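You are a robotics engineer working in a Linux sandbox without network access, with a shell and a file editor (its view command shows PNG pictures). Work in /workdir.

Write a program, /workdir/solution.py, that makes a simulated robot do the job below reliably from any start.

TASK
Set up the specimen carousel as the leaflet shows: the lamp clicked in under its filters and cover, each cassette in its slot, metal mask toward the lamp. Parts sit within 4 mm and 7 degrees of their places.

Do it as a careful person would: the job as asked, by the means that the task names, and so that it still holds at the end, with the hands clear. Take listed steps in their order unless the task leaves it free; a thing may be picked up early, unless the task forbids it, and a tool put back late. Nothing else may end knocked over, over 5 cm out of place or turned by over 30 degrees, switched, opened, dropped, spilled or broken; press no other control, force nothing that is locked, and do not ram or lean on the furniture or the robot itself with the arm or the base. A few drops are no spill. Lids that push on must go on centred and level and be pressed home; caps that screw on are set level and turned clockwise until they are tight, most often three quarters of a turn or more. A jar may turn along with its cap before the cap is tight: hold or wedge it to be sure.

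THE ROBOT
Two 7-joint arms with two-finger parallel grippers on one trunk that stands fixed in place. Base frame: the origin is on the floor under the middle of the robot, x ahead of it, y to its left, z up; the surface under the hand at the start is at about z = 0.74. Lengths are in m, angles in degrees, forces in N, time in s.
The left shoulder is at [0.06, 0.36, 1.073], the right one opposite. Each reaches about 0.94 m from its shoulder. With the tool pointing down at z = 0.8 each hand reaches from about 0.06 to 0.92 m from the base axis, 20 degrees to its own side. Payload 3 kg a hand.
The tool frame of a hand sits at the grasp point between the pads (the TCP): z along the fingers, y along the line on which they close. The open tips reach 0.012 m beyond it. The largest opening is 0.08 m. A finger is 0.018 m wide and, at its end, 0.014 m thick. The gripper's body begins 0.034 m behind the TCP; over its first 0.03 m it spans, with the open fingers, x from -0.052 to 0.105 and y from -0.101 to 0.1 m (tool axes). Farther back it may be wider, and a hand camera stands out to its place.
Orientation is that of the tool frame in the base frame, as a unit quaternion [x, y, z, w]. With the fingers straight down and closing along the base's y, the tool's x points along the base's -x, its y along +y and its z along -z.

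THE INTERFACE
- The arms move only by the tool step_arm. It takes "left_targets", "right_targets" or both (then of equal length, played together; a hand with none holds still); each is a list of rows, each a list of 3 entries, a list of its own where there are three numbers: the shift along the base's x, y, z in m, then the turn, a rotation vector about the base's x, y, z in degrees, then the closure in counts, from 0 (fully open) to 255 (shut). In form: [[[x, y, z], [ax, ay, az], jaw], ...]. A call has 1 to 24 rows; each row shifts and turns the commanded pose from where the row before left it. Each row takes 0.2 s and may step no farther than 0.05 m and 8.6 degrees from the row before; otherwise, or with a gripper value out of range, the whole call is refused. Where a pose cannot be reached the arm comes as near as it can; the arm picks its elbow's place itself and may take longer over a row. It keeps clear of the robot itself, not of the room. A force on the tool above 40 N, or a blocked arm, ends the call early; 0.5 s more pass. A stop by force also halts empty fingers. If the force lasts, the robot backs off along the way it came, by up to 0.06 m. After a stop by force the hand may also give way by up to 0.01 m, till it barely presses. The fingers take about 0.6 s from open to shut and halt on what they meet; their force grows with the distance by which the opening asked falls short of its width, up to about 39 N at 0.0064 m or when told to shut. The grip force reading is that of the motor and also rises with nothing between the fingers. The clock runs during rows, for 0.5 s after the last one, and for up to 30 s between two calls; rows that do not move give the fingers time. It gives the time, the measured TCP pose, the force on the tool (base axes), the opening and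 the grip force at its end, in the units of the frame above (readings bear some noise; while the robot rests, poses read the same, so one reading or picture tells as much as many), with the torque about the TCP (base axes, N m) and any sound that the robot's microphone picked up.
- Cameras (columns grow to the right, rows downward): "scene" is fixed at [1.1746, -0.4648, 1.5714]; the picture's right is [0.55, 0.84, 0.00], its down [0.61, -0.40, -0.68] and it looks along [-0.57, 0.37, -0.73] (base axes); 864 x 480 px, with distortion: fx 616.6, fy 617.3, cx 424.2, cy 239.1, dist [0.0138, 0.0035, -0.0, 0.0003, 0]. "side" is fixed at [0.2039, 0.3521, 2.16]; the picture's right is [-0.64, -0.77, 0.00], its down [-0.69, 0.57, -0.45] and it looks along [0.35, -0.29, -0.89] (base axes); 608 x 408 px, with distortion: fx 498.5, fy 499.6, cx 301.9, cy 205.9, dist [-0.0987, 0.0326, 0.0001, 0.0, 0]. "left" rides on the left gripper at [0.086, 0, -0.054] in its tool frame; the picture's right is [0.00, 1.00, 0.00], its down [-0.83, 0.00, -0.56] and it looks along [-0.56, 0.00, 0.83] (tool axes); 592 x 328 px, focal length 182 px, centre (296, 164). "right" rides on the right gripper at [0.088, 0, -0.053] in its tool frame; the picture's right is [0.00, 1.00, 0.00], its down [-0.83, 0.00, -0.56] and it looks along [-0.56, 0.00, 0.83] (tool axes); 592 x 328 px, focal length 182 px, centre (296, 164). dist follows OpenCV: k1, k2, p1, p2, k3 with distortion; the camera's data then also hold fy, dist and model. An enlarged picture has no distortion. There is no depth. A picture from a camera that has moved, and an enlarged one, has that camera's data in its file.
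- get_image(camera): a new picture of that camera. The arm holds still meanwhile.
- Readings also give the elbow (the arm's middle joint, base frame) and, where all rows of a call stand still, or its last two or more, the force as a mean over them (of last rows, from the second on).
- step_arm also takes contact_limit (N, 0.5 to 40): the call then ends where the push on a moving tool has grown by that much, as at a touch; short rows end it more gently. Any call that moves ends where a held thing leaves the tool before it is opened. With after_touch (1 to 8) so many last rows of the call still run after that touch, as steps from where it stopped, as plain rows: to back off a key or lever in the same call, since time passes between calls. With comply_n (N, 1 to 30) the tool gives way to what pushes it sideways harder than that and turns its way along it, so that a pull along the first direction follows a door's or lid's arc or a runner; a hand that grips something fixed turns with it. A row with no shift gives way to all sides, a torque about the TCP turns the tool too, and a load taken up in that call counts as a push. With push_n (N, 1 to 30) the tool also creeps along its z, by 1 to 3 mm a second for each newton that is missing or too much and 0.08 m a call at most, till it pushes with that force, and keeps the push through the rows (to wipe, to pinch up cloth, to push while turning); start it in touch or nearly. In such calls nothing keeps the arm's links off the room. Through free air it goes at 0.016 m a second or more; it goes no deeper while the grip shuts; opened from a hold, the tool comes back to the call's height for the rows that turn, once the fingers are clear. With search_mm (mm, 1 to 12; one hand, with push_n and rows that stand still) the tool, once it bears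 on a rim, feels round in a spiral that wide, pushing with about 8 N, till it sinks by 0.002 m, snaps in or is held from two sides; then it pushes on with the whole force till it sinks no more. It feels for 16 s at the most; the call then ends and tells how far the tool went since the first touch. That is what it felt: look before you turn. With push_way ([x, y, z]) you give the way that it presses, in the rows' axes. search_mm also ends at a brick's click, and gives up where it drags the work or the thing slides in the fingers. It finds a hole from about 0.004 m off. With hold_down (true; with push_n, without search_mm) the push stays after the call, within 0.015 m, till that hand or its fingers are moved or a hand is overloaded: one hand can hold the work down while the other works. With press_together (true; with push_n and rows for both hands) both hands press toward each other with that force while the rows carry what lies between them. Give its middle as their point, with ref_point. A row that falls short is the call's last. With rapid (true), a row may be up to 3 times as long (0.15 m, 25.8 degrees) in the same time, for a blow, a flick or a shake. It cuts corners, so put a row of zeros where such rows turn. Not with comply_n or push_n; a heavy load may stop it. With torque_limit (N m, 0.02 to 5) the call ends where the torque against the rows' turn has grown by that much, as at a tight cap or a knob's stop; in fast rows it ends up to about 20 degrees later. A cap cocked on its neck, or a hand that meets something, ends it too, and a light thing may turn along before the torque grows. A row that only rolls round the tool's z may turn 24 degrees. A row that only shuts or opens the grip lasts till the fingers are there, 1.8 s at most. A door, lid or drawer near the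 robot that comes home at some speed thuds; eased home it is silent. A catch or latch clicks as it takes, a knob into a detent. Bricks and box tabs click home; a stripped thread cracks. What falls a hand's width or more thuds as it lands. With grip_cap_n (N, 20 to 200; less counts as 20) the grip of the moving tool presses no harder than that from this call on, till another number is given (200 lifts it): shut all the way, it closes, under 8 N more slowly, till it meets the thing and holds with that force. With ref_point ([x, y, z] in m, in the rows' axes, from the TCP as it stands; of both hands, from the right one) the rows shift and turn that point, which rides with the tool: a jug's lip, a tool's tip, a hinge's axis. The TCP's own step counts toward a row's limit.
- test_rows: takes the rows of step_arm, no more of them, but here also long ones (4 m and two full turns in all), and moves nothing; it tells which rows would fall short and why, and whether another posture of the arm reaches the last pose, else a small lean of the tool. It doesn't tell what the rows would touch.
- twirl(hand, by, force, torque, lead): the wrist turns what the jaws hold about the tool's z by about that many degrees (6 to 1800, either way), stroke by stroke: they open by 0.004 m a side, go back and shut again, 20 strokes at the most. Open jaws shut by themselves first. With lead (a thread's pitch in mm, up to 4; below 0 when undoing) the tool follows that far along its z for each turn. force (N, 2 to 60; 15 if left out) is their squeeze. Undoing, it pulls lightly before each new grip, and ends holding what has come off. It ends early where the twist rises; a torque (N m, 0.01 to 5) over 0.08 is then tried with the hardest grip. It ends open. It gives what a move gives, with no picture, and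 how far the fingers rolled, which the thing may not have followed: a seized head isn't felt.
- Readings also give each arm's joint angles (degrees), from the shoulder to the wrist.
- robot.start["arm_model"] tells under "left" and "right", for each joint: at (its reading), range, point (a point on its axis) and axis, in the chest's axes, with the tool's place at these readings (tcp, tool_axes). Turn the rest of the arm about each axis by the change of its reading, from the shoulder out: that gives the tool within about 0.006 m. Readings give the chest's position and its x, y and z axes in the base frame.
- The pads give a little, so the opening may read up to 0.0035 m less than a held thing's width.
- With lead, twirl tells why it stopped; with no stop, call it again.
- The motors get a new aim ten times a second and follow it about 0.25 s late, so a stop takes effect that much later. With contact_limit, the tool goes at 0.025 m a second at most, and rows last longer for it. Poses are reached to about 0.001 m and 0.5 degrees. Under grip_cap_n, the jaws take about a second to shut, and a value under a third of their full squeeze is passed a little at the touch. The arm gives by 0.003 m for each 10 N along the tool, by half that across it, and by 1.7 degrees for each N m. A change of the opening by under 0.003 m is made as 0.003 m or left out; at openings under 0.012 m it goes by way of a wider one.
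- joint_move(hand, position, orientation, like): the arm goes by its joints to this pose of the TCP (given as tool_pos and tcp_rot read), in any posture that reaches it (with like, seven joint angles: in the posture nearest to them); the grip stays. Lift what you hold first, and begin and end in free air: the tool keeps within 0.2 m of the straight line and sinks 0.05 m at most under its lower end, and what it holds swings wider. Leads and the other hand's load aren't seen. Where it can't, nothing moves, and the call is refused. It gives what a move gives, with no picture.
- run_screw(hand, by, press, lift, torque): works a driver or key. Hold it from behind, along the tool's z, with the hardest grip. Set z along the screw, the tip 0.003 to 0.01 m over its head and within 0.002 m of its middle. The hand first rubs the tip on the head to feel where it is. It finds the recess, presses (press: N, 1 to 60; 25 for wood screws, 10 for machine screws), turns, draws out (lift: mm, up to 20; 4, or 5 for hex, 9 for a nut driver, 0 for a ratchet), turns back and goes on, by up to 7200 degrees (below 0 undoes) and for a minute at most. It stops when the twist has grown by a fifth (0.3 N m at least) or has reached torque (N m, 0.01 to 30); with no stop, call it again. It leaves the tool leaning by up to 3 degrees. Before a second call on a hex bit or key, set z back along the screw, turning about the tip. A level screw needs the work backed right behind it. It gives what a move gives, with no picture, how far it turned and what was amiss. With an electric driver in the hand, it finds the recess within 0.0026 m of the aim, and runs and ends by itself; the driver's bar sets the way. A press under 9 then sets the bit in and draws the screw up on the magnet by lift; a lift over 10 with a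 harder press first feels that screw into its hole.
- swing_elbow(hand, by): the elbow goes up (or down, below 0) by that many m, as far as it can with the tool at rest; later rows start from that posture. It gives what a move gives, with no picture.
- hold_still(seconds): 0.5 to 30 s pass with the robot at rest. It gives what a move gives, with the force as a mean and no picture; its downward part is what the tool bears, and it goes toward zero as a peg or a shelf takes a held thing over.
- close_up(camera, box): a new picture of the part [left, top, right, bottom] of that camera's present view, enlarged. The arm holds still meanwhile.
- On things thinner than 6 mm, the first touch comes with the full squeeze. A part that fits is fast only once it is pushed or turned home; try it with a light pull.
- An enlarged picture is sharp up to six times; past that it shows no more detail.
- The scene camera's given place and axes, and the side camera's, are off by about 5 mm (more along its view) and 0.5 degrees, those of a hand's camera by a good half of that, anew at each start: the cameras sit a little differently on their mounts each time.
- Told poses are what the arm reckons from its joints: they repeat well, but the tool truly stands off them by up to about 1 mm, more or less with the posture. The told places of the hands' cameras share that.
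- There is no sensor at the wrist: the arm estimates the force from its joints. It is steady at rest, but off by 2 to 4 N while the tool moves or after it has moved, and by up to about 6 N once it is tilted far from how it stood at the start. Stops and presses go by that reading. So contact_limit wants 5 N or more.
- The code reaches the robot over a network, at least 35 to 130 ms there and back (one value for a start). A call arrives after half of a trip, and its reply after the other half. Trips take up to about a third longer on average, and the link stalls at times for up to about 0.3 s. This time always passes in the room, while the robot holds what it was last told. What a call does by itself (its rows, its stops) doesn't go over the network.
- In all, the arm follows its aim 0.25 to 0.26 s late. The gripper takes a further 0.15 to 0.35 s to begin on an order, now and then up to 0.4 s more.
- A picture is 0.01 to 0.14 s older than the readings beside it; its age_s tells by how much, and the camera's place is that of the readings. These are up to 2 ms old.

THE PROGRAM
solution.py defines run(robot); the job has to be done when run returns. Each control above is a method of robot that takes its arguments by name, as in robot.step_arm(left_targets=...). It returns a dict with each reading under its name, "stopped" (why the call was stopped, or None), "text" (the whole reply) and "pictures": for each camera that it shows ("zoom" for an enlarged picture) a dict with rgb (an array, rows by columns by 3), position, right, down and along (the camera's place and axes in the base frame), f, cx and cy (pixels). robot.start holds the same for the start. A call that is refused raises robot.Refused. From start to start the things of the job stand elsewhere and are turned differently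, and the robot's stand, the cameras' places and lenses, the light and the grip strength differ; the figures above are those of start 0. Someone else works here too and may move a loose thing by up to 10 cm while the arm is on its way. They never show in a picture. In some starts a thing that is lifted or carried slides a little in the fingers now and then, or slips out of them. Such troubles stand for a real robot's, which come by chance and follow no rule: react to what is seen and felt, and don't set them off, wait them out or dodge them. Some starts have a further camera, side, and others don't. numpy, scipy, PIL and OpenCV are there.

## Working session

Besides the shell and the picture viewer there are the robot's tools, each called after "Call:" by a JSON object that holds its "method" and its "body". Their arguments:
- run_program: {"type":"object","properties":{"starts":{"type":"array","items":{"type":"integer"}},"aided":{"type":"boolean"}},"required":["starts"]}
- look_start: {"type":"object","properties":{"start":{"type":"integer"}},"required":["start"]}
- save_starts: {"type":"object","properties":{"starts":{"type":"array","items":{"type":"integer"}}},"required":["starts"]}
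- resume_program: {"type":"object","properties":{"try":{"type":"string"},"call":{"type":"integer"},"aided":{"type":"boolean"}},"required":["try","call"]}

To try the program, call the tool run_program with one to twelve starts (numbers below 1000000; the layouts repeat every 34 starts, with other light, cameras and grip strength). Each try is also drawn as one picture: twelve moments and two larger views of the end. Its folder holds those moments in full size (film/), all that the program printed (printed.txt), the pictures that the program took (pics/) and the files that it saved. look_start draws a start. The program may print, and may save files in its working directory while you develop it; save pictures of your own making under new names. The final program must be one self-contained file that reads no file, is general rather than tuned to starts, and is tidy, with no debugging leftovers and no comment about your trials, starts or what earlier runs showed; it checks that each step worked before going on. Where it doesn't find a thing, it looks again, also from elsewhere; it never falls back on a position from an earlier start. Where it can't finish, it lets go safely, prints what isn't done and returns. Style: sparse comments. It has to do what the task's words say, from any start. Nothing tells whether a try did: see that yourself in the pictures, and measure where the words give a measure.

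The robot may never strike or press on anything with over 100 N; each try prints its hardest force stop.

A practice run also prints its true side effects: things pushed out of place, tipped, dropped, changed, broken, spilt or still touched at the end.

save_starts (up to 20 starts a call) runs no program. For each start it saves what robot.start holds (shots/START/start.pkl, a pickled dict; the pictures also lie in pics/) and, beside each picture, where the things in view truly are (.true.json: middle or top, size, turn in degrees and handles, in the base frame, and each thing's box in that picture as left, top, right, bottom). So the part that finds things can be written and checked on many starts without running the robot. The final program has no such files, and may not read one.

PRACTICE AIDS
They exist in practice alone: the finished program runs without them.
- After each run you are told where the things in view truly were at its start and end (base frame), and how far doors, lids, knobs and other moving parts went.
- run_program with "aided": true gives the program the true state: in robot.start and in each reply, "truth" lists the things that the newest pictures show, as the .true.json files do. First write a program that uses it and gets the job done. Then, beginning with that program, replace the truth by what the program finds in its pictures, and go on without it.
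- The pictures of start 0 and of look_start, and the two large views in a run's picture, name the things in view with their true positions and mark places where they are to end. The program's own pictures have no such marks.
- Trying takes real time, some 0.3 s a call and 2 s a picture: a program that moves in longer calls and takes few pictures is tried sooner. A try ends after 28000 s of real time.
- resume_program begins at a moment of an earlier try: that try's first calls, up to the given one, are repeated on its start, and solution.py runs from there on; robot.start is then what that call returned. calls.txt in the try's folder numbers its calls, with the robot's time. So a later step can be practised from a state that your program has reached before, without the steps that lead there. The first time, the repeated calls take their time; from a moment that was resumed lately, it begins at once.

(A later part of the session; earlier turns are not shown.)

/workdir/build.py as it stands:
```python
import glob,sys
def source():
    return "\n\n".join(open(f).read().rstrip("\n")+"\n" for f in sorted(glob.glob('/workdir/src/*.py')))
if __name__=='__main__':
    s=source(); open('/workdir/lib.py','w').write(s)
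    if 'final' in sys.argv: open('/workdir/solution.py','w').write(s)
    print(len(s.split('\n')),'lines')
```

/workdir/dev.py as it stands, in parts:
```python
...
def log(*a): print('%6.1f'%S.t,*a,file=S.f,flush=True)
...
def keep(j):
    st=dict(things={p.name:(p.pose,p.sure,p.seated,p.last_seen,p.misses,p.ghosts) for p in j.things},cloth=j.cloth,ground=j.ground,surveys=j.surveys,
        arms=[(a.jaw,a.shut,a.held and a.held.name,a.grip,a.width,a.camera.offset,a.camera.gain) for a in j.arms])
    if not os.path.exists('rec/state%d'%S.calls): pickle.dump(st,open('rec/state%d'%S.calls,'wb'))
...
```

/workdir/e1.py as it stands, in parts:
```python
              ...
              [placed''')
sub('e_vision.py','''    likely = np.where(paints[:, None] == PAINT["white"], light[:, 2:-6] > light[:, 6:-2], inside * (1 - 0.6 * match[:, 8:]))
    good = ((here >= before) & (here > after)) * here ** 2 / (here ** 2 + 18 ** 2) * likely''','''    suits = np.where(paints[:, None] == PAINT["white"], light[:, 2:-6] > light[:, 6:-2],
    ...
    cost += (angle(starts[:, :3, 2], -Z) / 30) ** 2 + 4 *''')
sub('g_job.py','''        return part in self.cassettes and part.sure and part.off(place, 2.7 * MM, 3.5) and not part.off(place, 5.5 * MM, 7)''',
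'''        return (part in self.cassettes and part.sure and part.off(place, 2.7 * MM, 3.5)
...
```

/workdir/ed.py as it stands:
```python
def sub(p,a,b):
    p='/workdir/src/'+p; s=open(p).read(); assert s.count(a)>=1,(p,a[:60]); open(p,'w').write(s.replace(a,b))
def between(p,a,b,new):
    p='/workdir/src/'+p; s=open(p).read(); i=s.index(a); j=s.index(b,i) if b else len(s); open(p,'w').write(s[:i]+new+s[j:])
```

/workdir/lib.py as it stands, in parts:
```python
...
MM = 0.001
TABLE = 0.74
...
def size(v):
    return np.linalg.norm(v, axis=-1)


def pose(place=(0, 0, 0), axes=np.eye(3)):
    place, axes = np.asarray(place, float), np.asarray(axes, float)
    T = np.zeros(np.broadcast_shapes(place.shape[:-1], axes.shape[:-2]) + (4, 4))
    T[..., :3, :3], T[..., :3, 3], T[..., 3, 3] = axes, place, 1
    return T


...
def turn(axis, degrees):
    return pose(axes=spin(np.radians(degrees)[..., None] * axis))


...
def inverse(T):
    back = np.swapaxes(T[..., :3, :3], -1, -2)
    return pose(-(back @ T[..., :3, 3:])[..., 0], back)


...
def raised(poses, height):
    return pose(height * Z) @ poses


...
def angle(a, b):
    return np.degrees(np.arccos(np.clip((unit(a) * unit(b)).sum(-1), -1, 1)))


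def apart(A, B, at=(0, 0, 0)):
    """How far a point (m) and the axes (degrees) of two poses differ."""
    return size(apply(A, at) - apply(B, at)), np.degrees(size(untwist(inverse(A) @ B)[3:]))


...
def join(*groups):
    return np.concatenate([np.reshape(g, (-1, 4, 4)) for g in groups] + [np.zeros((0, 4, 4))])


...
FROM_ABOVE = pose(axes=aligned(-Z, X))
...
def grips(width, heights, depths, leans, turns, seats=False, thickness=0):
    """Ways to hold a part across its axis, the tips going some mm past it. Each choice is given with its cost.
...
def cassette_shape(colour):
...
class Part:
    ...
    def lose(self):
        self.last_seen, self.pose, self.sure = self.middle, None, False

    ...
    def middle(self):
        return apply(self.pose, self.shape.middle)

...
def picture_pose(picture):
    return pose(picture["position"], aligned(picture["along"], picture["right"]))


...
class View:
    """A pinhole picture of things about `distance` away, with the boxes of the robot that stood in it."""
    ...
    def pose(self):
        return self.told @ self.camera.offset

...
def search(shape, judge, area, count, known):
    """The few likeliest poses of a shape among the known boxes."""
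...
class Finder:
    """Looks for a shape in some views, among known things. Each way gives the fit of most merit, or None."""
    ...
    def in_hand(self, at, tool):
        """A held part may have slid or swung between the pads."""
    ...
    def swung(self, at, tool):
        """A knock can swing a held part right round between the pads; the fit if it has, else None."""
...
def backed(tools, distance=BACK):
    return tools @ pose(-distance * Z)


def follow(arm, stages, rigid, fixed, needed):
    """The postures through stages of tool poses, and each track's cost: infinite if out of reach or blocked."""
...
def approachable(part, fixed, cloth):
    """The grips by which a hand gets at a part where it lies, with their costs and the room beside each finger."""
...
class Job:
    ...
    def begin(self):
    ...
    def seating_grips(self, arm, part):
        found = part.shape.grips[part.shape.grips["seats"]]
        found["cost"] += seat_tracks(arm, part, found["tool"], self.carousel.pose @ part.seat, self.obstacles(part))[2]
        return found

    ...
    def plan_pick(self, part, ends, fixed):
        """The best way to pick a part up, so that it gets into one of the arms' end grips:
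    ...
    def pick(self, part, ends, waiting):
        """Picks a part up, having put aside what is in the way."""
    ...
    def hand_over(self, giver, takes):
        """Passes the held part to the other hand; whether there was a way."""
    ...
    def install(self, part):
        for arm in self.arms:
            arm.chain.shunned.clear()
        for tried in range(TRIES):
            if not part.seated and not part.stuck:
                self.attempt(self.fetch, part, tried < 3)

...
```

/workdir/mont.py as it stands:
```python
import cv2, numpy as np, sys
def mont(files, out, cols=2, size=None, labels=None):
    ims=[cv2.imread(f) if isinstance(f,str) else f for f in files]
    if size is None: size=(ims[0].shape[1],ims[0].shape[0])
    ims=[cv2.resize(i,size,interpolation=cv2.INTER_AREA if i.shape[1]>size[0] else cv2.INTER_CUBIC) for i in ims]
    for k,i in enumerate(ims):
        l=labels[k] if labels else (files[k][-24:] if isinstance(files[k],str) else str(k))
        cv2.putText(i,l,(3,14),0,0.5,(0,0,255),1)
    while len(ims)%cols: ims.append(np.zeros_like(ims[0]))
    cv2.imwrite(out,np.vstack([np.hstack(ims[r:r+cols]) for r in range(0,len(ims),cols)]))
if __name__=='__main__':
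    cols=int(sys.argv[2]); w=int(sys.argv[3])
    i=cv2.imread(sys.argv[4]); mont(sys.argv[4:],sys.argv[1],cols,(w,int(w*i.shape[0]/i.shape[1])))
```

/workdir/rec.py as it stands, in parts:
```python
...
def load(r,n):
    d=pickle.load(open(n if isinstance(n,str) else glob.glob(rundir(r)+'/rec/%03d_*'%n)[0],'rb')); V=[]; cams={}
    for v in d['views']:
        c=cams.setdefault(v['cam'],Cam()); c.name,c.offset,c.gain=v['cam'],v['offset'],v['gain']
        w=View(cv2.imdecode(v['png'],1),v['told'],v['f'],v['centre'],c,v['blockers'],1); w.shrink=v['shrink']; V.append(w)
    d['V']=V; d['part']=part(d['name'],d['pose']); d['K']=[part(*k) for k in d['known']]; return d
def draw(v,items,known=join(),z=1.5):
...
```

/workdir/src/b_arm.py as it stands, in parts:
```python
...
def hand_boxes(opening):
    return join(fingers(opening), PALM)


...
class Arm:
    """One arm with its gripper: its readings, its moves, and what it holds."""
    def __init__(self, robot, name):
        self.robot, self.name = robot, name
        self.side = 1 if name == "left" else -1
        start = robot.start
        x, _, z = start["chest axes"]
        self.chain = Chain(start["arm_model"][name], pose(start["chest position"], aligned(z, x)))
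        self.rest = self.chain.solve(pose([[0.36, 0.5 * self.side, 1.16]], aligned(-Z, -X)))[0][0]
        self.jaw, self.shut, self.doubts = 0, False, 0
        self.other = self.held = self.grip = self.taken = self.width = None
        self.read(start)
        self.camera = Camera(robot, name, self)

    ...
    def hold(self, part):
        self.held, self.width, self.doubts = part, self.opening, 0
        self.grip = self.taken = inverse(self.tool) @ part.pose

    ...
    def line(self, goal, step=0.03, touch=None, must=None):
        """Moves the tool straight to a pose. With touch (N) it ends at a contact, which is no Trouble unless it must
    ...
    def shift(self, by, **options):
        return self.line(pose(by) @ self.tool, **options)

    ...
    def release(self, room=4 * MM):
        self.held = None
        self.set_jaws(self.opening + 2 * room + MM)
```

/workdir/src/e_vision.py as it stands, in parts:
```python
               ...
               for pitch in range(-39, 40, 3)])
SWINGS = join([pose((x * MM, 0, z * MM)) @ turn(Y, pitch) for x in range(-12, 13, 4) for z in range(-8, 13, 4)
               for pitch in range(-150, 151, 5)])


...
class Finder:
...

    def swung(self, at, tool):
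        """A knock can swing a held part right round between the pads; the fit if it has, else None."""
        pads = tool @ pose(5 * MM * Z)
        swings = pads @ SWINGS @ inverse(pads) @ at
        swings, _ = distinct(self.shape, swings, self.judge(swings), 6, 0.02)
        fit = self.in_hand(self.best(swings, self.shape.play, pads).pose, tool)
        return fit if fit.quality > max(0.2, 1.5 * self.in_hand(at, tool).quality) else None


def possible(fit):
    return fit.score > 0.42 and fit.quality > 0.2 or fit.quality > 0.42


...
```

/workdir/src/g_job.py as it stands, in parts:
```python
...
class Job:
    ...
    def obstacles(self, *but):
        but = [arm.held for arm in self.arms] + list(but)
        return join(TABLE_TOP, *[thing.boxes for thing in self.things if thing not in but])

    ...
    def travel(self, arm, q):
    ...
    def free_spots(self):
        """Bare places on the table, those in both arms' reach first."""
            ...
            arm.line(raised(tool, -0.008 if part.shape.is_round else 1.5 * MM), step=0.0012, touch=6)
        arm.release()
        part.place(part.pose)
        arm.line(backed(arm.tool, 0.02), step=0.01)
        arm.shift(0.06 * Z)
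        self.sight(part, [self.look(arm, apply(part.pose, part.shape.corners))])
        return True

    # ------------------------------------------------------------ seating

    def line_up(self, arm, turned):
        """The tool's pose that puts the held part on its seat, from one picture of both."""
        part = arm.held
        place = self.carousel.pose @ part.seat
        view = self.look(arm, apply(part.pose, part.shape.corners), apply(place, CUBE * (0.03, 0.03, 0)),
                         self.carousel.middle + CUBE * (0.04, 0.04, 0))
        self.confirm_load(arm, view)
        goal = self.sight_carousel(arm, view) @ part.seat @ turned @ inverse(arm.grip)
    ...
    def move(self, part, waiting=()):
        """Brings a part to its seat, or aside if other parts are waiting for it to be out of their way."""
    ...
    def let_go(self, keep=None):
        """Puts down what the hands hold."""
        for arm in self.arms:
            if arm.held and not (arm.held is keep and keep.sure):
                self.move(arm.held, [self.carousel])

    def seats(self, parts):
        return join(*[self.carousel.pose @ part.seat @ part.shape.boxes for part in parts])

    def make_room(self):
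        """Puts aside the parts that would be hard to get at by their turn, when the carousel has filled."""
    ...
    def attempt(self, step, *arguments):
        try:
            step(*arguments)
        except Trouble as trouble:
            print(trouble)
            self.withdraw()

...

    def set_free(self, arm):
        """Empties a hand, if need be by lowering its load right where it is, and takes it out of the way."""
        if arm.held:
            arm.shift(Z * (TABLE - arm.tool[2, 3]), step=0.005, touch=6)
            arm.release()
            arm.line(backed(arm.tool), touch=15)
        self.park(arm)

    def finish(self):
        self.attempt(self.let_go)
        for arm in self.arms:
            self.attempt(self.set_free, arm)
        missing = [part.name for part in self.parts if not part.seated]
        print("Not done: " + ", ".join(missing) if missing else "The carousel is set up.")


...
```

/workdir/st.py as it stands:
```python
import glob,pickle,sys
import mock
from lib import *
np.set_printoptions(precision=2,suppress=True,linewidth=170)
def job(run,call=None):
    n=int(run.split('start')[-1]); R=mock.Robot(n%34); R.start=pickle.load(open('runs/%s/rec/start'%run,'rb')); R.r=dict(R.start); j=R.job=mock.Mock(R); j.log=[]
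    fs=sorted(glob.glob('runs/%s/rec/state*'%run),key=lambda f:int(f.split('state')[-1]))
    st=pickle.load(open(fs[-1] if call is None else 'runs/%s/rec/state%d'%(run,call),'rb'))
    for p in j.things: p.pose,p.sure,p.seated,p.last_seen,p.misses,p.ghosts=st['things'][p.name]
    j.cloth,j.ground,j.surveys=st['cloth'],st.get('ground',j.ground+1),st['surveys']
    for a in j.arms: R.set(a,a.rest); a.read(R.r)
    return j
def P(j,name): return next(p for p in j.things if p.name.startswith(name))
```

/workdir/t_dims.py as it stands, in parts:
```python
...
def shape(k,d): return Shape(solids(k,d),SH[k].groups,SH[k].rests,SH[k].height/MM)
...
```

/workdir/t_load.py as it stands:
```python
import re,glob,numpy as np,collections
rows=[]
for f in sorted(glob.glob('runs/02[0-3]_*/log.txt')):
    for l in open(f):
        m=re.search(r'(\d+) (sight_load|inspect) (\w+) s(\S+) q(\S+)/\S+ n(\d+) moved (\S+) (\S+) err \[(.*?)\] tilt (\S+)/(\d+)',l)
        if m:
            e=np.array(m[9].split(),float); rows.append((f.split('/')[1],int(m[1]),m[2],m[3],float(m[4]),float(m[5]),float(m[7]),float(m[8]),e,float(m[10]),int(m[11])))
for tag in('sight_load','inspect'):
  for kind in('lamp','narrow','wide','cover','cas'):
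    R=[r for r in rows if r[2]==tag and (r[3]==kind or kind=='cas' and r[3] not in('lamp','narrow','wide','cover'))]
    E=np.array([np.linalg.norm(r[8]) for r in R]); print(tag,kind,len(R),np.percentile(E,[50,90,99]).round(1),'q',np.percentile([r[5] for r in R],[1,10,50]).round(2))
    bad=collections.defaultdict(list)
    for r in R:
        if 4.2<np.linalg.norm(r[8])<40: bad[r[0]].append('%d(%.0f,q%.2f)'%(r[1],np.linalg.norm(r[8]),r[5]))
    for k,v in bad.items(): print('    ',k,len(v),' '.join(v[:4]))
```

```bash
cd /workdir && sed -n 140,170p dev.py; cat > t_swing.py <<'EOF'
import json,random,time
from rec import *
s=pickle.load(open('shots/25/start.pkl','rb'))
class R: start=s
arm=Arm(R,'right'); sh=cassette_shape('orange'); ims=[]
g=sh.grips[sh.grips['seats']][5]['tool']
for n in (603,610,613,621):
    m=json.load(open('runs/034_start93/pics/%d_zoom.json'%n)); rgb=cv2.imread('runs/034_start93/pics/%d_zoom.png'%n)[...,::-1].copy()
    told=picture_pose(m); tool=told@inverse(arm.camera.mount)
    v=View(rgb,told,m['f'],(m['cx']-.5,m['cy']-.5),arm.camera,tool@hand_boxes(0.0255),0.1)
    F=Finder(sh,[v],[]); at=tool@inverse(g); t=time.time()
    f=F.swung(at,tool); f0=F.in_hand(at,tool)
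    print(n,'plain q %.2f'%f0.quality,f and ('q %.2f'%f.quality,apart(f.pose,at,sh.middle)),round(time.time()-t,1))
    ims.append(draw(v,[(sh,(f or f0).pose)],z=1.2))
mont(ims,'v/a.png',2,(710,394))
fs=sorted(glob.glob('runs/031_*/rec/*sight_load*')); random.seed(1); random.shuffle(fs); bad=0
for f in fs[:120]:
    d=load(None,f); v=d['V'][-1]; tool=d['tools'][v.camera.name]
    if size(d['part'].middle-tool[:3,3])>0.08: continue
    r=Finder(d['part'].shape,[v],d['K']).swung(d['pose'],tool)
    if r: print(f,'q %.2f'%r.quality,apart(r.pose,d['pose'],d['part'].shape.middle))
EOF
python3 t_swing.py
```

```text
        import re; first=pickle.load(open('/workdir/runs/%s/rec/start'%state[0],'rb')); robot.start={**first,**{k:v for k,v in robot.start.items() if k not in('pictures','arm_model')}}
    pickle.dump({k:v for k,v in robot.start.items()},open('rec/start','wb'))
    j=S.job=Job(robot)
    if state: restore(j,pickle.load(open('/workdir/runs/%s/rec/state%d'%state,'rb'))); j.begin=lambda:None
    if state:
        for a in j.arms: a.camera.mount=inverse(pose(first[a.name+'_tool_pos'],Rotation.from_quat(first[a.name+'_tcp_rot']).as_matrix()))@picture_pose(first['pictures'][a.name])
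    if upto:
        i0=Job.install
        Job.install=lambda j,p:i0(j,p) if j.parts.index(p) in upto else None
    try: job(j,robot) if job else j.work()
    except (Trouble,Enough) as t: log('STOP',repr(t))
    except Exception: log(traceback.format_exc()); print('CRASH',traceback.format_exc(limit=-1)[-200:])
    if job: return
    S.cap=0; j.finish(); v=verdict(robot); log(v)
    print('sim %.0f real %.0f cpu %.0f troubles %d'%(S.t,time.time()-t0,time.process_time(),len(S.troubles)-1),v[:150])
603 plain q 0.44 None 0.3
610 plain q 0.20 None 0.3
613 plain q 0.21 None 0.3
621 plain q 0.20 None 0.3
```

View /workdir/v/a.png

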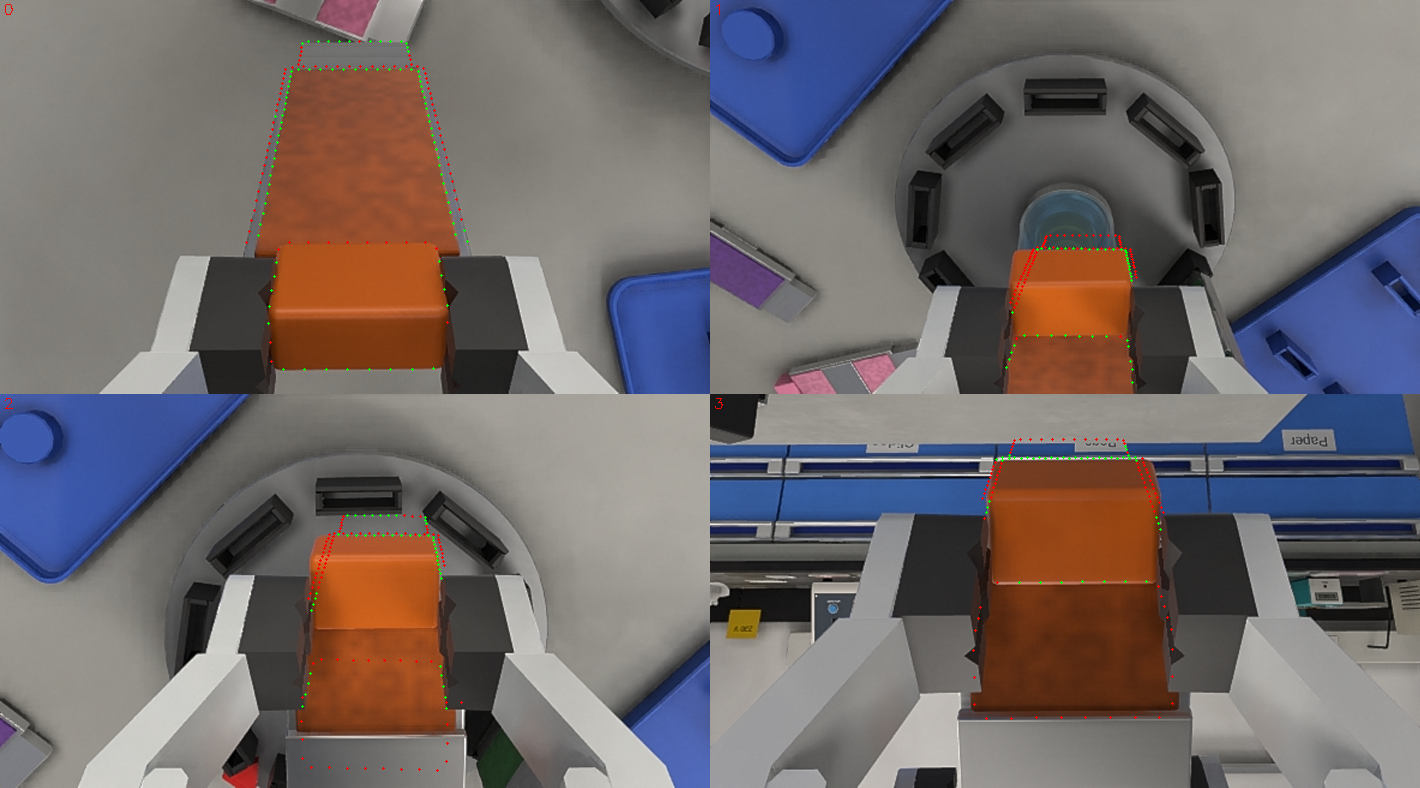

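```bash
cd /workdir && python3 - <<'EOF'
from ed import *
sub('e_vision.py','''SWINGS = join([pose((x * MM, 0, z * MM)) @ turn(Y, pitch) for x in range(-12, 13, 4) for z in range(-8, 13, 4)
               for pitch in range(-150, 151, 5)])
''','')
between('e_vision.py','''
    def swung(''','''

def possible''','')
sub('b_arm.py','self.jaw, self.shut, self.doubts = 0, False, 0','self.jaw, self.shut, self.layings = 0, False, 0')
sub('b_arm.py','self.held, self.width, self.doubts = part, self.opening, 0','self.held, self.width, self.layings = part, self.opening, 0')
sub('g_job.py','''            if arm.held and not (arm.held is keep and keep.sure):
                self.move(arm.held, [self.carousel])
''','''            if arm.held and not (arm.held is keep and keep.sure):
                arm.layings += 1
                if arm.layings > 2:
                    self.unload(arm)
                else:
                    self.move(arm.held, [self.carousel])
''')
sub('g_job.py','''    # ------------------------------------------------------------ seating
''','''    def unload(self, arm):
        """Lowers a load that can't be laid down as it should until it touches, over a free place if there is a way."""
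        part = arm.held
        tools = join(pose(self.free_spots()[:10] + 0.02 * Z)[:, None] @ turn(Z, np.arange(0, 360, 90)) @ FROM_ABOVE)
        if len(tools):
            postures, cost = follow(arm, [tools, raised(tools, 0.16)], hand_boxes(0.05), self.obstacles(), 5 * MM)
            cost += travel(arm, postures[:, -1]) + 0.02 * np.arange(len(tools))
            if np.isfinite(cost.min()):
                self.attempt(self.go, arm, postures[cost.argmin(), -1])
        if arm.held:
            arm.shift(Z * (TABLE - arm.tool[2, 3]), step=0.005, touch=6)
            arm.release(0.01)
            part.lose()
            arm.line(backed(arm.tool), touch=15)

    # ------------------------------------------------------------ seating
''')
between('g_job.py','''    def set_free(self''','''        missing = [part.name''','''    def finish(self):
        self.attempt(self.let_go)
        for arm in self.arms:
            if arm.held:
                self.attempt(self.unload, arm)
            self.attempt(self.park, arm)
''')
EOF
python3 build.py; grep -n "set_free" *.py src/*.py | grep -v "^solution\|^lib"; python3 t_load.py | grep -v "^    "; sed -n '/def in_hand/,/def possible/p' src/e_vision.py | tail -8
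```

```text
2346 lines
sight_load lamp 147 [ 1.1  8.  10. ] q [0.29 0.34 0.45]
sight_load narrow 123 [1.9 2.6 7.4] q [0.3  0.42 0.53]
sight_load wide 120 [1.  1.5 2. ] q [0.36 0.4  0.52]
sight_load cover 120 [1.3 2.2 3. ] q [0.15 0.18 0.24]
sight_load cas 1786 [0.9 1.7 3.1] q [0.3  0.39 0.49]
inspect lamp 30 [1.6 2.2 2.8] q [0.52 0.54 0.57]
inspect narrow 30 [3.  3.6 3.7] q [0.37 0.46 0.58]
inspect wide 30 [0.6 1.  1.3] q [0.39 0.42 0.51]
inspect cover 30 [1.1 2.  3. ] q [0.34 0.38 0.42]
inspect cas 253 [0.9 1.3 2. ] q [0.3  0.41 0.49]
            return other
        play = np.maximum(self.shape.play, spread((0, 0, 1.5), 0))
        rivals = [(self.best([raised(at, height * MM)], play, pads), 0.07) for height in (4, -4, -8, -12)]
        better = [rival for rival, margin in rivals + [(other, 0.15)] if rival.quality > fit.quality + margin]
        return max(better, key=lambda rival: rival.quality, default=fit)


def possible(fit):
```

```bash
cd /workdir && python3 - <<'EOF'
import re,glob,numpy as np
rows=[]
for f in sorted(glob.glob('runs/0[23]*_*/log.txt')):
    for l in open(f):
        m=re.search(r'(\d+) sight_load (\w+) s(\S+) q(\S+)/\S+ n(\d+) moved (\S+) (\S+)(?: err \[(.*?)\])?',l)
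        if m and m[2]!='cover': rows.append((f.split('/')[1],int(m[1]),m[2],float(m[3]),float(m[4]),round(np.linalg.norm(np.array(m[8].split(),float)),1) if m[8] else -1))
print(len(rows))
for r in rows:
    if r[4]<0.27: print(r,end=' ')
EOF
```

```text
3157
('020_start2', 99, 'yellow', 0.51, 0.26, np.float64(1.8)) ('020_start26', 114, 'pink', 0.39, 0.25, np.float64(0.9)) ('022_start10', 111, 'pink', 0.38, 0.26, np.float64(2.1)) ('022_start12', 61, 'black', 0.3, 0.26, np.float64(0.7)) ('022_start17', 58, 'red', 0.4, 0.25, np.float64(1.1)) ('022_start17', 137, 'black', 0.37, 0.26, np.float64(5.7)) ('022_start17', 138, 'black', 0.38, 0.21, np.float64(4.3)) ('022_start17', 146, 'orange', 0.22, 0.23, np.float64(3.8)) ('023_start25', 99, 'orange', 0.38, 0.26, np.float64(1.0)) ('023_start27', 46, 'red', 0.39, 0.24, np.float64(2.5)) ('031_start19', 14, 'narrow', 0.33, 0.26, np.float64(2.2)) ('031_start19', 18, 'wide', 0.45, 0.24, np.float64(1.6)) ('031_start19', 19, 'wide', 0.35, 0.26, np.float64(0.9)) ('031_start19', 20, 'wide', 0.31, 0.26, np.float64(1.1)) ('031_start19', 21, 'wide', 0.3, 0.23, np.float64(1.8)) ('031_start30', 6, 'lamp', 0.33, 0.23, np.float64(2.5)) ('031_start30', 11, 'narrow', 0.39, 0.23, np.float64(1.1)) ('031_start30', 12, 'narrow', 0.31, 0.25, np.float64(0.9)) ('031_start30', 18, 'wide', 0.34, 0.25, np.float64(0.7)) ('031_start30', 21, 'wide', 0.23, 0.26, np.float64(0.8)) ('031_start32', 4, 'lamp', 0.49, 0.22, np.float64(2.1)) ('031_start32', 5, 'lamp', 0.33, 0.21, np.float64(2.0)) ('031_start32', 6, 'lamp', 0.34, 0.21, np.float64(2.5)) ('031_start32', 7, 'lamp', 0.23, 0.18, np.float64(2.1)) ('031_start32', 11, 'narrow', 0.38, 0.23, np.float64(2.5)) ('031_start32', 14, 'narrow', 0.26, 0.25, np.float64(1.5)) ('031_start32', 18, 'wide', 0.36, 0.22, np.float64(2.1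)) ('031_start32', 19, 'wide', 0.3, 0.22, np.float64(1.3)) ('031_start32', 20, 'wide', 0.22, 0.19, np.float64(2.4)) ('031_start32', 21, 'wide', 0.22, 0.18, np.float64(1.9)) ('031_start36', 12, 'lamp', 0.5, 0.22, np.float64(2.3)) ('031_start36', 13, 'lamp', 0.38, 0.2, np.float64(2.0)) ('031_start36', 15, 'lamp', 0.24, 0.25, np.float64(1.6)) ('031_start36', 19, 'narrow', 0.56, 0.24, np.float64(1.0)) ('031_start36', 22, 'narrow', 0.32, 0.24, np.float64(1.0)) ('031_start36', 26, 'wide', 0.41, 0.23, np.float64(0.9)) ('031_start36', 27, 'wide', 0.36, 0.25, np.float64(0.8)) ('031_start36', 28, 'wide', 0.28, 0.25, np.float64(1.2)) ('031_start36', 29, 'wide', 0.29, 0.22, np.float64(0.6)) ('031_start36', 119, 'yellow', 0.47, 0.2, np.float64(1.5)) ('031_start36', 120, 'yellow', 0.5, 0.26, np.float64(1.5)) ('031_start40', 4, 'lamp', 0.51, 0.25, np.float64(0.9)) ('031_start40', 6, 'lamp', 0.26, 0.26, np.float64(0.6)) ('031_start40', 7, 'lamp', 0.27, 0.25, np.float64(0.5)) ('031_start40', 11, 'narrow', 0.38, 0.18, np.float64(1.8)) ('031_start40', 18, 'wide', 0.32, 0.24, np.float64(0.7)) ('031_start40', 19, 'wide', 0.31, 0.21, np.float64(1.5)) ('031_start40', 20, 'wide', 0.21, 0.24, np.float64(0.5)) ('031_start40', 21, 'wide', 0.21, 0.24, np.float64(1.1)) ('031_start41', 4, 'lamp', 0.52, 0.22, np.float64(0.4)) ('031_start41', 5, 'lamp', 0.32, 0.19, np.float64(0.7)) ('031_start41', 6, 'lamp', 0.23, 0.13, np.float64(0.9)) ('031_start41', 7, 'lamp', 0.24, 0.13, np.float64(0.8)) ('031_start41', 11, 'narrow', 0.33, 0.2, np.float64(2.3)) ('031_start41', 12, 'narrow', 0.5, 0.22, np.float64(2.6)) ('031_start41', 13, 'narrow', 0.33, 0.22, np.float64(2.2)) ('031_start41', 14, 'narrow', 0.33, 0.23, np.float64(2.5)) ('031_start41', 18, 'wide', 0.33, 0.17, np.float64(1.0)) ('031_start41', 19, 'wide',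 0.47, 0.19, np.float64(1.5)) ('031_start41', 20, 'wide', 0.3, 0.19, np.float64(0.4)) ('031_start41', 21, 'wide', 0.32, 0.18, np.float64(0.8)) ('031_start42', 4, 'lamp', 0.5, 0.24, np.float64(1.1)) ('031_start42', 5, 'lamp', 0.36, 0.24, np.float64(0.4)) ('031_start42', 6, 'lamp', 0.34, 0.22, np.float64(0.9)) ('031_start42', 7, 'lamp', 0.23, 0.2, np.float64(1.3)) ('031_start42', 11, 'narrow', 0.47, 0.22, np.float64(2.0)) ('031_start42', 12, 'narrow', 0.51, 0.2, np.float64(2.1)) ('031_start42', 13, 'narrow', 0.29, 0.24, np.float64(1.8)) ('031_start42', 14, 'narrow', 0.3, 0.24, np.float64(2.3)) ('031_start42', 18, 'wide', 0.36, 0.19, np.float64(1.3)) ('031_start42', 19, 'wide', 0.42, 0.23, np.float64(1.4)) ('031_start42', 20, 'wide', 0.27, 0.21, np.float64(1.2)) ('031_start42', 21, 'wide', 0.26, 0.21, np.float64(1.0)) ('031_start46', 4, 'lamp', 0.46, 0.26, np.float64(0.5)) ('031_start46', 5, 'lamp', 0.33, 0.21, np.float64(0.7)) ('031_start46', 6, 'lamp', 0.24, 0.2, np.float64(0.9)) ('031_start46', 7, 'lamp', 0.22, 0.2, np.float64(0.9)) ('031_start46', 11, 'narrow', 0.41, 0.22, np.float64(1.3)) ('031_start46', 18, 'wide', 0.4, 0.18, np.float64(0.8)) ('031_start46', 19, 'wide', 0.4, 0.26, np.float64(0.3)) ('031_start46', 20, 'wide', 0.27, 0.23, np.float64(0.7)) ('031_start46', 21, 'wide', 0.27, 0.25, np.float64(0.8)) ('031_start48', 9, 'lamp', 0.48, 0.26, np.float64(1.6)) ('031_start48', 10, 'lamp', 0.28, 0.2, np.float64(2.4)) ('031_start48', 11, 'lamp', 0.26, 0.2, np.float64(1.6)) ('031_start48', 12, 'lamp', 0.2, 0.17, np.float64(1.7)) ('031_start48', 23, 'wide', 0.36, 0.25, np.float64(0.7)) ('031_start48', 25, 'wide', 0.26, 0.24, np.float64(1.4)) ('031_start48', 26, 'wide', 0.25, 0.23, np.float64(1.0)) ('031_start51', 4, 'lamp', 0.43, 0.21, np.float64(0.4)) ('031_start51',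 7, 'lamp', 0.26, 0.21, np.float64(0.5)) ('031_start51', 11, 'narrow', 0.35, 0.24, np.float64(2.0)) ('031_start51', 13, 'narrow', 0.24, 0.25, np.float64(2.0)) ('031_start51', 18, 'wide', 0.3, 0.19, np.float64(1.2)) ('031_start51', 19, 'wide', 0.42, 0.26, np.float64(1.4)) ('031_start51', 20, 'wide', 0.27, 0.22, np.float64(0.5)) ('031_start51', 21, 'wide', 0.26, 0.21, np.float64(0.8)) ('031_start51', 53, 'purple', 0.32, 0.22, np.float64(2.5)) ('031_start55', 9, 'lamp', 0.44, 0.21, np.float64(1.5)) ('031_start55', 10, 'lamp', 0.27, 0.22, np.float64(2.3)) ('031_start55', 11, 'lamp', 0.29, 0.2, np.float64(2.1)) ('031_start55', 12, 'lamp', 0.22, 0.2, np.float64(1.0)) ('031_start55', 16, 'narrow', 0.47, 0.22, np.float64(1.6)) ('031_start55', 17, 'narrow', 0.32, 0.26, np.float64(1.7)) ('031_start55', 18, 'narrow', 0.27, 0.24, np.float64(1.5)) ('031_start55', 23, 'wide', 0.42, 0.18, np.float64(1.4)) ('031_start55', 24, 'wide', 0.31, 0.24, np.float64(2.9)) ('031_start55', 25, 'wide', 0.25, 0.25, np.float64(2.7)) ('031_start55', 26, 'wide', 0.25, 0.24, np.float64(1.9)) ('031_start65', 19, 'lamp', 0.48, 0.21, np.float64(1.1)) ('031_start65', 20, 'lamp', 0.32, 0.21, np.float64(1.5)) ('031_start65', 21, 'lamp', 0.35, 0.22, np.float64(1.0)) ('031_start65', 22, 'lamp', 0.24, 0.18, np.float64(0.9)) ('031_start65', 26, 'narrow', 0.31, 0.23, np.float64(2.5)) ('031_start65', 27, 'narrow', 0.38, 0.24, np.float64(1.3)) ('031_start65', 28, 'narrow', 0.29, 0.26, np.float64(1.1)) ('031_start65', 29, 'narrow', 0.29, 0.25, np.float64(1.0)) ('031_start65', 33, 'wide', 0.37, 0.21, np.float64(1.4)) ('031_start65', 34, 'wide', 0.37, 0.24, np.float64(1.3)) ('031_start65', 35, 'wide', 0.28, 0.24, np.float64(1.2)) ('031_start65', 36, 'wide', 0.28, 0.22, np.float64(1.4)) 
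```

```bash
cd /workdir && cat > solution.py <<'EOF'
import sys; sys.path.insert(0,'/workdir')
import dev
def job(j,robot):
    j.begin()
    j.install(j.parts[0])
    p=j.cassettes[0]
    ends={arm:j.seating_grips(arm,p) for arm in j.arms}
    j.pick(p,ends,[])
    arm,=[a for a in j.arms if a.held]
    j.hand_over(arm,ends[arm.other])
    arm,=[a for a in j.arms if a.held]
    dev.log('UNLOAD')
    j.unload(arm)
    dev.log('UNLOADED',arm.tool[:3,3]*1e3)
    robot.get_image(camera='scene')
    j.install(p)
    j.finish()
def run(robot): dev.run(robot,cap=14,job=job)
EOF
```

```text
(no output)
```

Call:
{"method": "run_program", "body": {"starts": [68,70], "aided": true}}

```text
start 68: the program ran to its end; ended at 424 s after 385 calls; force stops 1, the hardest at 40 N; side effects: none; picture: runs/039_start68/film.png
truly, at the start (base frame, m): specimen carousel middle [0.655, -0.04, 0.769], turned -84.0 degrees; panel cassette middle [0.747, -0.379, 0.754], turned -174.0 degrees; swatch cassette middle [0.619, -0.453, 0.757], turned -167.0 degrees; swatch cassette middle [0.762, -0.315, 0.764], turned 106.0 degrees; swatch cassette middle [0.681, -0.243, 0.753], turned -16.0 degrees; swatch cassette middle [0.618, -0.185, 0.752], turned -104.0 degrees; swatch cassette middle [0.515, -0.226, 0.756], turned 171.0 degrees; swatch cassette middle [0.778, -0.238, 0.752], turned 167.0 degrees; swatch cassette middle [0.589, -0.292, 0.751], turned 13.0 degrees; swatch cassette middle [0.521, -0.454, 0.753], turned 15.0 degrees; narrow filter middle [0.661, 0.171, 0.792], turned -41.0 degrees; wide filter middle [0.405, 0.194, 0.796], turned -100.0 degrees; lamp cover middle [0.734, 0.17, 0.759], turned -1.0 degrees; xenon lamp middle [0.665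, 0.255, 0.791], turned -90.0 degrees; parts tray middle [0.632, -0.32, 0.75], turned -90.0 degrees; teal t-shirt middle [0.678, -0.546, 0.77], its own corners (two of the hem, then the upper outer ends) [[0.69, -0.578, 0.749], [0.697, -0.552, 0.741], [0.765, -0.488, 0.741], [0.579, -0.573, 0.742]], the middle of its top edge [0.663, -0.502, 0.742], 22% lying open
truly, at the end (base frame, m): specimen carousel middle [0.655, -0.04, 0.769], turned -84.0 degrees; panel cassette middle [0.747, -0.379, 0.754], turned -174.0 degrees; swatch cassette middle [0.619, -0.453, 0.757], turned -167.0 degrees; swatch cassette middle [0.677, -0.111, 0.83], turned -165.0 degrees; swatch cassette middle [0.673, -0.274, 0.751], turned -16.0 degrees; swatch cassette middle [0.392, 0.032, 0.745], turned -59.0 degrees; swatch cassette middle [0.514, -0.228, 0.756], turned 171.0 degrees; swatch cassette middle [0.779, -0.238, 0.751], turned 169.0 degrees; swatch cassette middle [0.589, -0.294, 0.751], turned 13.0 degrees; swatch cassette middle [0.52, -0.456, 0.753], turned 15.0 degrees; narrow filter middle [0.661, 0.171, 0.792], turned -41.0 degrees; wide filter middle [0.405, 0.194, 0.796], turned -100.0 degrees; lamp cover middle [0.734, 0.17, 0.759], turned -1.0 degrees; xenon lamp middle [0.657, -0.039, 0.83], turned -133.0 degrees

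start 70: the program ran to its end; ended at 371 s after 336 calls; force stops 0; side effects: none; picture: runs/039_start70/film.png
truly, at the start (base frame, m): specimen carousel middle [0.68, -0.092, 0.769], turned -167.0 degrees; panel cassette middle [0.494, 0.223, 0.76], turned 94.0 degrees; swatch cassette middle [0.657, 0.164, 0.756], turned 144.0 degrees; swatch cassette middle [0.756, 0.139, 0.754], turned -131.0 degrees; swatch cassette middle [0.526, 0.276, 0.756], turned 159.0 degrees; swatch cassette middle [0.484, 0.031, 0.746], turned -101.0 degrees; swatch cassette middle [0.55, 0.092, 0.753], turned 156.0 degrees; swatch cassette middle [0.628, 0.214, 0.765], turned 34.0 degrees; swatch cassette middle [0.645, 0.047, 0.758], turned 16.0 degrees; swatch cassette middle [0.791, 0.251, 0.75], turned 55.0 degrees; narrow filter middle [0.66, -0.315, 0.792], turned 52.0 degrees; wide filter middle [0.693, -0.407, 0.801], turned 88.0 degrees; lamp cover middle [0.547, -0.307, 0.759], turned 78.0 degrees; xenon lamp middle [0.588, -0.403, 0.791], turned 88.0 degrees; parts tray middle [0.615, 0.16, 0.75], turned 78.0 degrees; teal t-shirt middle [0.571, 0.396, 0.771], its own corners (two of the hem, then the upper outer ends) [[0.56, 0.428, 0.749], [0.553, 0.402, 0.741], [0.486, 0.336, 0.741], [0.671, 0.423, 0.742]], the middle of its top edge [0.588, 0.352, 0.742], 22% lying open
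truly, at the end (base frame, m): specimen carousel middle [0.68, -0.092, 0.769], turned -167.0 degrees; panel cassette middle [0.494, 0.223, 0.76], turned 94.0 degrees; swatch cassette middle [0.657, 0.164, 0.756], turned 144.0 degrees; swatch cassette middle [0.61, -0.124, 0.83], turned 114.0 degrees; swatch cassette middle [0.526, 0.276, 0.756], turned 159.0 degrees; swatch cassette middle [0.484, 0.031, 0.746], turned -101.0 degrees; swatch cassette middle [0.55, 0.092, 0.753], turned 156.0 degrees; swatch cassette middle [0.628, 0.214, 0.765], turned 34.0 degrees; swatch cassette middle [0.449, -0.088, 0.746], turned -1.0 degrees; swatch cassette middle [0.791, 0.251, 0.75], turned 55.0 degrees; narrow filter middle [0.66, -0.315, 0.792], turned 52.0 degrees; wide filter middle [0.693, -0.407, 0.801], turned 88.0 degrees; lamp cover middle [0.547, -0.307, 0.759], turned 78.0 degrees; xenon lamp middle [0.68, -0.094, 0.83], turned 113.0 degrees; leaflet middle [0.364, -0.427, 0.873], turned 89.0 degrees
```

```bash
cd /workdir && grep -v "sight_load\|line_up\|recheck" runs/039_start68/log.txt | cut -c1-190 | head -70; echo ======; grep -v "sight_load\|line_up\|recheck" runs/039_start70/log.txt | cut -c1-190 | head -14;  grep -A12 UNLOAD runs/039_start70/log.txt | cut -c1-190 | head -20
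```

```text
  76.0 stock  cloth 21
  76.0 cams [(array([ 0.4,  4.7,  8.7,  0.2, -0.1, -0. ]), array([100.2,  99.8, 100. ])), (array([ 1.2,  0.9, -0.1,  0. , -0.1, -0.1]), array([100.8,  99.1, 100.2]))]
  76.0 MOVE #92 purple cassette ['carousel']
 107.0   2 sight purple s0.74 q0.64/0.64 n174 moved 0.4 1.0 err [-0.6  1.2 -0.6] tilt 92.3/92 yaw -0.1 
 135.0 stock  cloth 22
 140.8   6 sight purple s0.76 q0.51/0.51 n191 moved 3.0 0.9 err [-3.4  1.7 -2.2] tilt 92.3/92 yaw -0.1 
 153.2   8 sight purple s0.68 q0.46/0.46 n191 moved 3.1 0.7 err [-0.8  1.  -0.6] tilt 92.5/92 yaw -0.6 
 153.2   PUSH #144 right orange cassette roll 4 [  2.9 -38.2  93.5] [-0.  -7.9 79.6] lean 10 rack [ 631.1 -319.4  750.1]
 163.3    #148 step_arm stopped in row 16 (right hand): the force on the tool changed by as much as was asked; the [] [array([-2.4, -1.3,  3.1])]
 184.9 stock  cloth 23
 184.9     look_for purple cassette off 22 mm 16 deg roll -0 err [-0.6  1.1 -0.8] tilt 89.6/89 yaw 0.2 rack [ 631.  -321.3  750.1]
 192.6   12 sight purple s0.71 q0.49/0.49 n178 moved 0.9 1.1 err [-0.9  1.5 -0.1] tilt 89.9/89 yaw 0.2 
 192.6   close_on #191 right purple cassette cost 3.5 w 38 open 45 tip [ 3.4  0.  32.9] z [9.7 0.  2.6]
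 196.5   14 sight purple s0.75 q0.47/0.43 n357 moved 0.3 0.9 err [-0.8  1.2 -0. ] tilt 89.5/89 yaw 0.2 
 200.6     grasp right 37.2/37.5 True
 200.6     way_out [0. 0. 3.] [-23.9   1.6   0. ]
 206.0   put_down False
 223.3     grasp left 37.6/37.5 True
 226.1   hand_over True
 241.8   20 sight purple s0.74 q0.53/0.53 n200 moved 1.4 0.5 err [-0.1  0.   1.2] tilt 90.2/88 yaw 0.3 
 241.8   put_down True
 241.8 MOVE #231 lamp []
 248.4   21 sight lamp s0.70 q0.53/0.53 n102 moved 1.9 0.8 err [-0.4  0.3 -1. ] tilt 0.3/0 
 248.4   close_on #235 left lamp cost 0.0 w 16 open 28 tip [ 0.  0. 78.] z [  0.   0. -10.]
 251.5   22 sight lamp s0.77 q0.58/0.53 n204 moved 0.9 0.7 err [-0.3  0.2 -0.1] tilt 0.5/0 
 255.7     grasp left 15.2/15.5 True
 270.6    #253 step_arm stopped in row 18 (left hand): the force on the tool passed its limit at 40 N (the reading ['heard: snap'] [array([0.5, 0.3, 1.6])]
 270.6     pressed, to go [ 0.6 -0.2 -4.5]
 274.0   27 gauge lamp s0.23 q0.57/0.57 n84 moved 1.7 2.1 err [-0.4  0.1  1.7] tilt 2.1/0 
 283.6   28 sight green s0.72 q0.65/0.65 n186 moved 2.5 0.8 err [ 1.1  1.6 -0.3] tilt 108.0/106 yaw 0.1 
 283.6   close_on #264 right green cassette cost 0.6 w 38 open 50 tip [ 6.8  0.  33.8] z [9.7 0.  2.6]
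 287.2   30 sight green s0.76 q0.58/0.49 n372 moved 0.7 0.6 err [ 1.7  1.7 -0.8] tilt 107.4/106 yaw 0.2 
 291.2     grasp right 37.2/37.5 True
 310.3     grasp left 25.2/25.6 True
 312.9   hand_over True
 312.9 UNLOAD
 325.2    #295 step_arm stopped in row 15 (left hand): the force on the tool changed by as much as was asked; the  [] [array([-0.5, -0.9,  1.4])]
 330.3 UNLOADED [420.2 -89.9 933.3]
 330.3 MOVE #298 green cassette []
 360.1 stock rack ? cloth 23
 373.5   37 sight green s0.74 q0.50/0.50 n201 moved 1.3 0.9 err [-0.5 -0.   0.4] tilt 87.8/88 yaw 0.3 
 373.5   close_on #342 left green cassette cost 0.5 w 38 open 49 tip [-3.5  0.  41. ] z [-10.   0.  -0.]
 377.7   38 sight green s0.87 q0.52/0.51 n380 moved 0.2 0.1 err [-0.4 -0.2  0.3] tilt 87.8/88 yaw 0.3 
 382.0     grasp left 37.2/37.5 True
 399.3     grasp right 25.2/25.6 True
 401.9   hand_over True
 417.5    #380 step_arm stopped in row 14 (right hand): the force on the tool changed by as much as was asked; the [] [array([0.3, 0.2, 0.9])]
 417.5     pressed, to go [ 0.   0.1 -0. ]
 420.9   46 gauge green s0.75 q0.55/0.55 n201 moved 1.8 2.0 err [-1.2  0.9  0.3] tilt 1.9/2 yaw 0.3 
 423.9 !! Not done: narrow filter, wide filter, cover, red cassette, black cassette, orange cassette, purple cassette, yellow cassette, teal cassette, pink cassette, blue cassette
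======
  81.1 stock  cloth 19
  81.1 cams [(array([ 1. ,  1.7,  4.9, -0.1,  0.4, -0.2]), array([103. ,  98.7,  98.4])), (array([-2.5,  0.7, -0.4, -0.1,  0.3, -0.2]), array([ 99.2,  99.1, 101.9]))]
  81.1 MOVE #94 pink cassette ['carousel']
 118.3   2 sight pink s0.73 q0.66/0.66 n186 moved 1.7 0.5 err [0.1 1.4 0.8] tilt 94.7/94 yaw -0.1 
 130.9 stock  cloth 23
 136.9   7 sight pink s0.63 q0.70/0.70 n169 moved 0.4 1.6 err [-0.1  1.  -0.1] tilt 94.0/94 yaw -0.1 
 136.9   close_on #130 right pink cassette cost 1.3 w 38 open 50 tip [ 3.5  0.  77. ] z [10.  0. -0.]
 140.9   8 sight pink s0.69 q0.72/0.68 n323 moved 0.1 0.3 err [-0.2  1.  -0.1] tilt 94.1/94 yaw -0.1 
 145.3     grasp right 37.6/37.5 True
 162.3   11 sight pink s0.76 q0.52/0.52 n187 moved 6.0 10.4 err [ 0.1 -0.3  0.9] tilt 88.2/89 yaw 0.1 
 162.3   put_down True
 162.3 MOVE #147 lamp []
 162.3 !! no hand gets at the lamp
 162.3 MOVE #147 lamp []
 256.7 UNLOAD
 268.9    #245 step_arm stopped in row 16 (right hand): the force on the tool changed by as much as was asked; the [] [array([0.3, 0. , 1.6])]
 274.0 UNLOADED [359.7 120.4 928.1]
 274.0 MOVE #248 green cassette []
 307.7 stock  cloth 22
 314.9   27 sight green s0.75 q0.51/0.51 n212 moved 1.0 1.1 err [-0.4 -0.1  0. ] tilt 89.6/88 yaw 0.2 
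 314.9   close_on #293 left green cassette cost 0.4 w 38 open 50 tip [-3.5  0.  50. ] z [-10.   0.  -0.]
 318.3   28 sight green s0.86 q0.52/0.51 n406 moved 0.9 0.4 err [-1.3 -0.1 -0.2] tilt 90.0/88 yaw 0.2 
 322.7     grasp left 37.6/37.5 True
 325.8   29 sight_load green s0.66 q0.45/0.45 n182 moved 0.3 0.7 err [-2.2 -0.7 -0.1] tilt 89.2/88 yaw 0.2 
 338.3   30 sight_load green s0.63 q0.52/0.48 n351 moved 4.8 0.7 err [0.5 0.1 0.4] tilt 45.8/46 yaw -0.4 
 339.8   31 sight_load green s0.65 q0.56/0.46 n363 moved 1.2 0.1 err [ 0.3  0.8 -0.3] tilt 45.9/46 yaw -0.3 
 343.8     grasp right 25.4/25.6 True
 346.7   32 sight_load green s0.74 q0.56/0.50 n379 moved 0.2 0.5 err [0.4 1.5 0.3] tilt 45.8/45 yaw -0.5 
 346.7   hand_over True
```

```bash
cd /workdir && cat > v/q.py <<'EOF'
import sys; sys.path.insert(0,'/workdir')
from st import *
j=job('039_start70',147); p=j.parts[0]
print(p.pose, p.middle, angle(p.pose[:3,2],Z))
fixed=j.obstacles(p)
print([(t.name,None if t.pose is None else t.middle.round(3), t.sure) for t in j.things[:7]])
f,r=approachable(p,fixed,j.cloth); print(len(f), f['seats'].sum())
for a in j.arms:
    e=j.seating_grips(a,p); print(a.name,e['cost'])
ends={a:j.seating_grips(a,p) for a in j.arms}
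print(j.plan_pick(p,ends,fixed))
EOF
python3 v/q.py; sed -n 12,22p runs/039_start70/log.txt | cut -c1-200
```

```text
[[ 0.65  0.76  0.04  0.59]
 [ 0.75 -0.63 -0.19 -0.4 ]
 [-0.12  0.15 -0.98  0.84]
 [ 0.    0.    0.    1.  ]] [ 0.59 -0.41  0.79] 168.82771273829297
[('carousel', array([ 0.68, -0.09,  0.77]), True), ('leaflet', array([ 0.36, -0.43,  0.87]), True), ('rack', array([0.61, 0.16, 0.75]), True), ('lamp', array([ 0.59, -0.41,  0.79]), True), ('narrow filter', array([ 0.66, -0.31,  0.79]), True), ('wide filter', array([ 0.69, -0.41,  0.8 ]), True), ('cover', array([ 0.55, -0.31,  0.76]), True)]
0 0
left [0.12 0.12 0.12 0.12 0.12 0.12 0.12 0.12 0.12 0.12 0.12 0.12 0.92 0.91 0.92 0.91 0.92 0.91 0.92 0.91 0.92 0.91 0.92 0.91 0.91 0.92 0.91 0.92 0.91 0.92 0.91 0.92 0.91
 0.92 0.91 0.92]
right [0.1  0.1  0.1  0.1  0.1  0.1  0.1  0.1  0.1  0.1  0.1  0.1  0.89 0.89 0.89 0.89 0.89 0.89 0.89 0.89 0.89 0.89 0.89 0.89 0.89 0.89 0.89 0.89 0.89 0.89 0.89 0.89 0.89
 0.89 0.89 0.89]
None
 145.3     grasp right 37.6/37.5 True
 148.5   9 sight_load pink s0.34 q0.34/0.34 n112 moved 3.7 30.3 err [-0.5  3.  -5.4] tilt 124.2/135 yaw 1.5 
 151.9   10 sight_load pink s0.42 q0.50/0.50 n120 moved 5.6 9.1 err [ 0.4  0.4 -1. ] tilt 99.0/101 yaw 0.0 
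 162.3   11 sight pink s0.76 q0.52/0.52 n187 moved 6.0 10.4 err [ 0.1 -0.3  0.9] tilt 88.2/89 yaw 0.1 
 162.3   put_down True
 162.3 MOVE #147 lamp []
 162.3 !! no hand gets at the lamp
 162.3 MOVE #147 lamp []
 181.8 stock  cloth 23
 181.8     look_for lamp off 6 mm 171 deg roll -0 err [ 0.3  0.5 -0.7] tilt 0.0/0 rack [615.6 162.2 750.1]
 188.1   13 sight lamp s0.72 q0.62/0.62 n101 moved 1.6 0.0 err [1.5 0.2 0.4] tilt 0.1/0 
```

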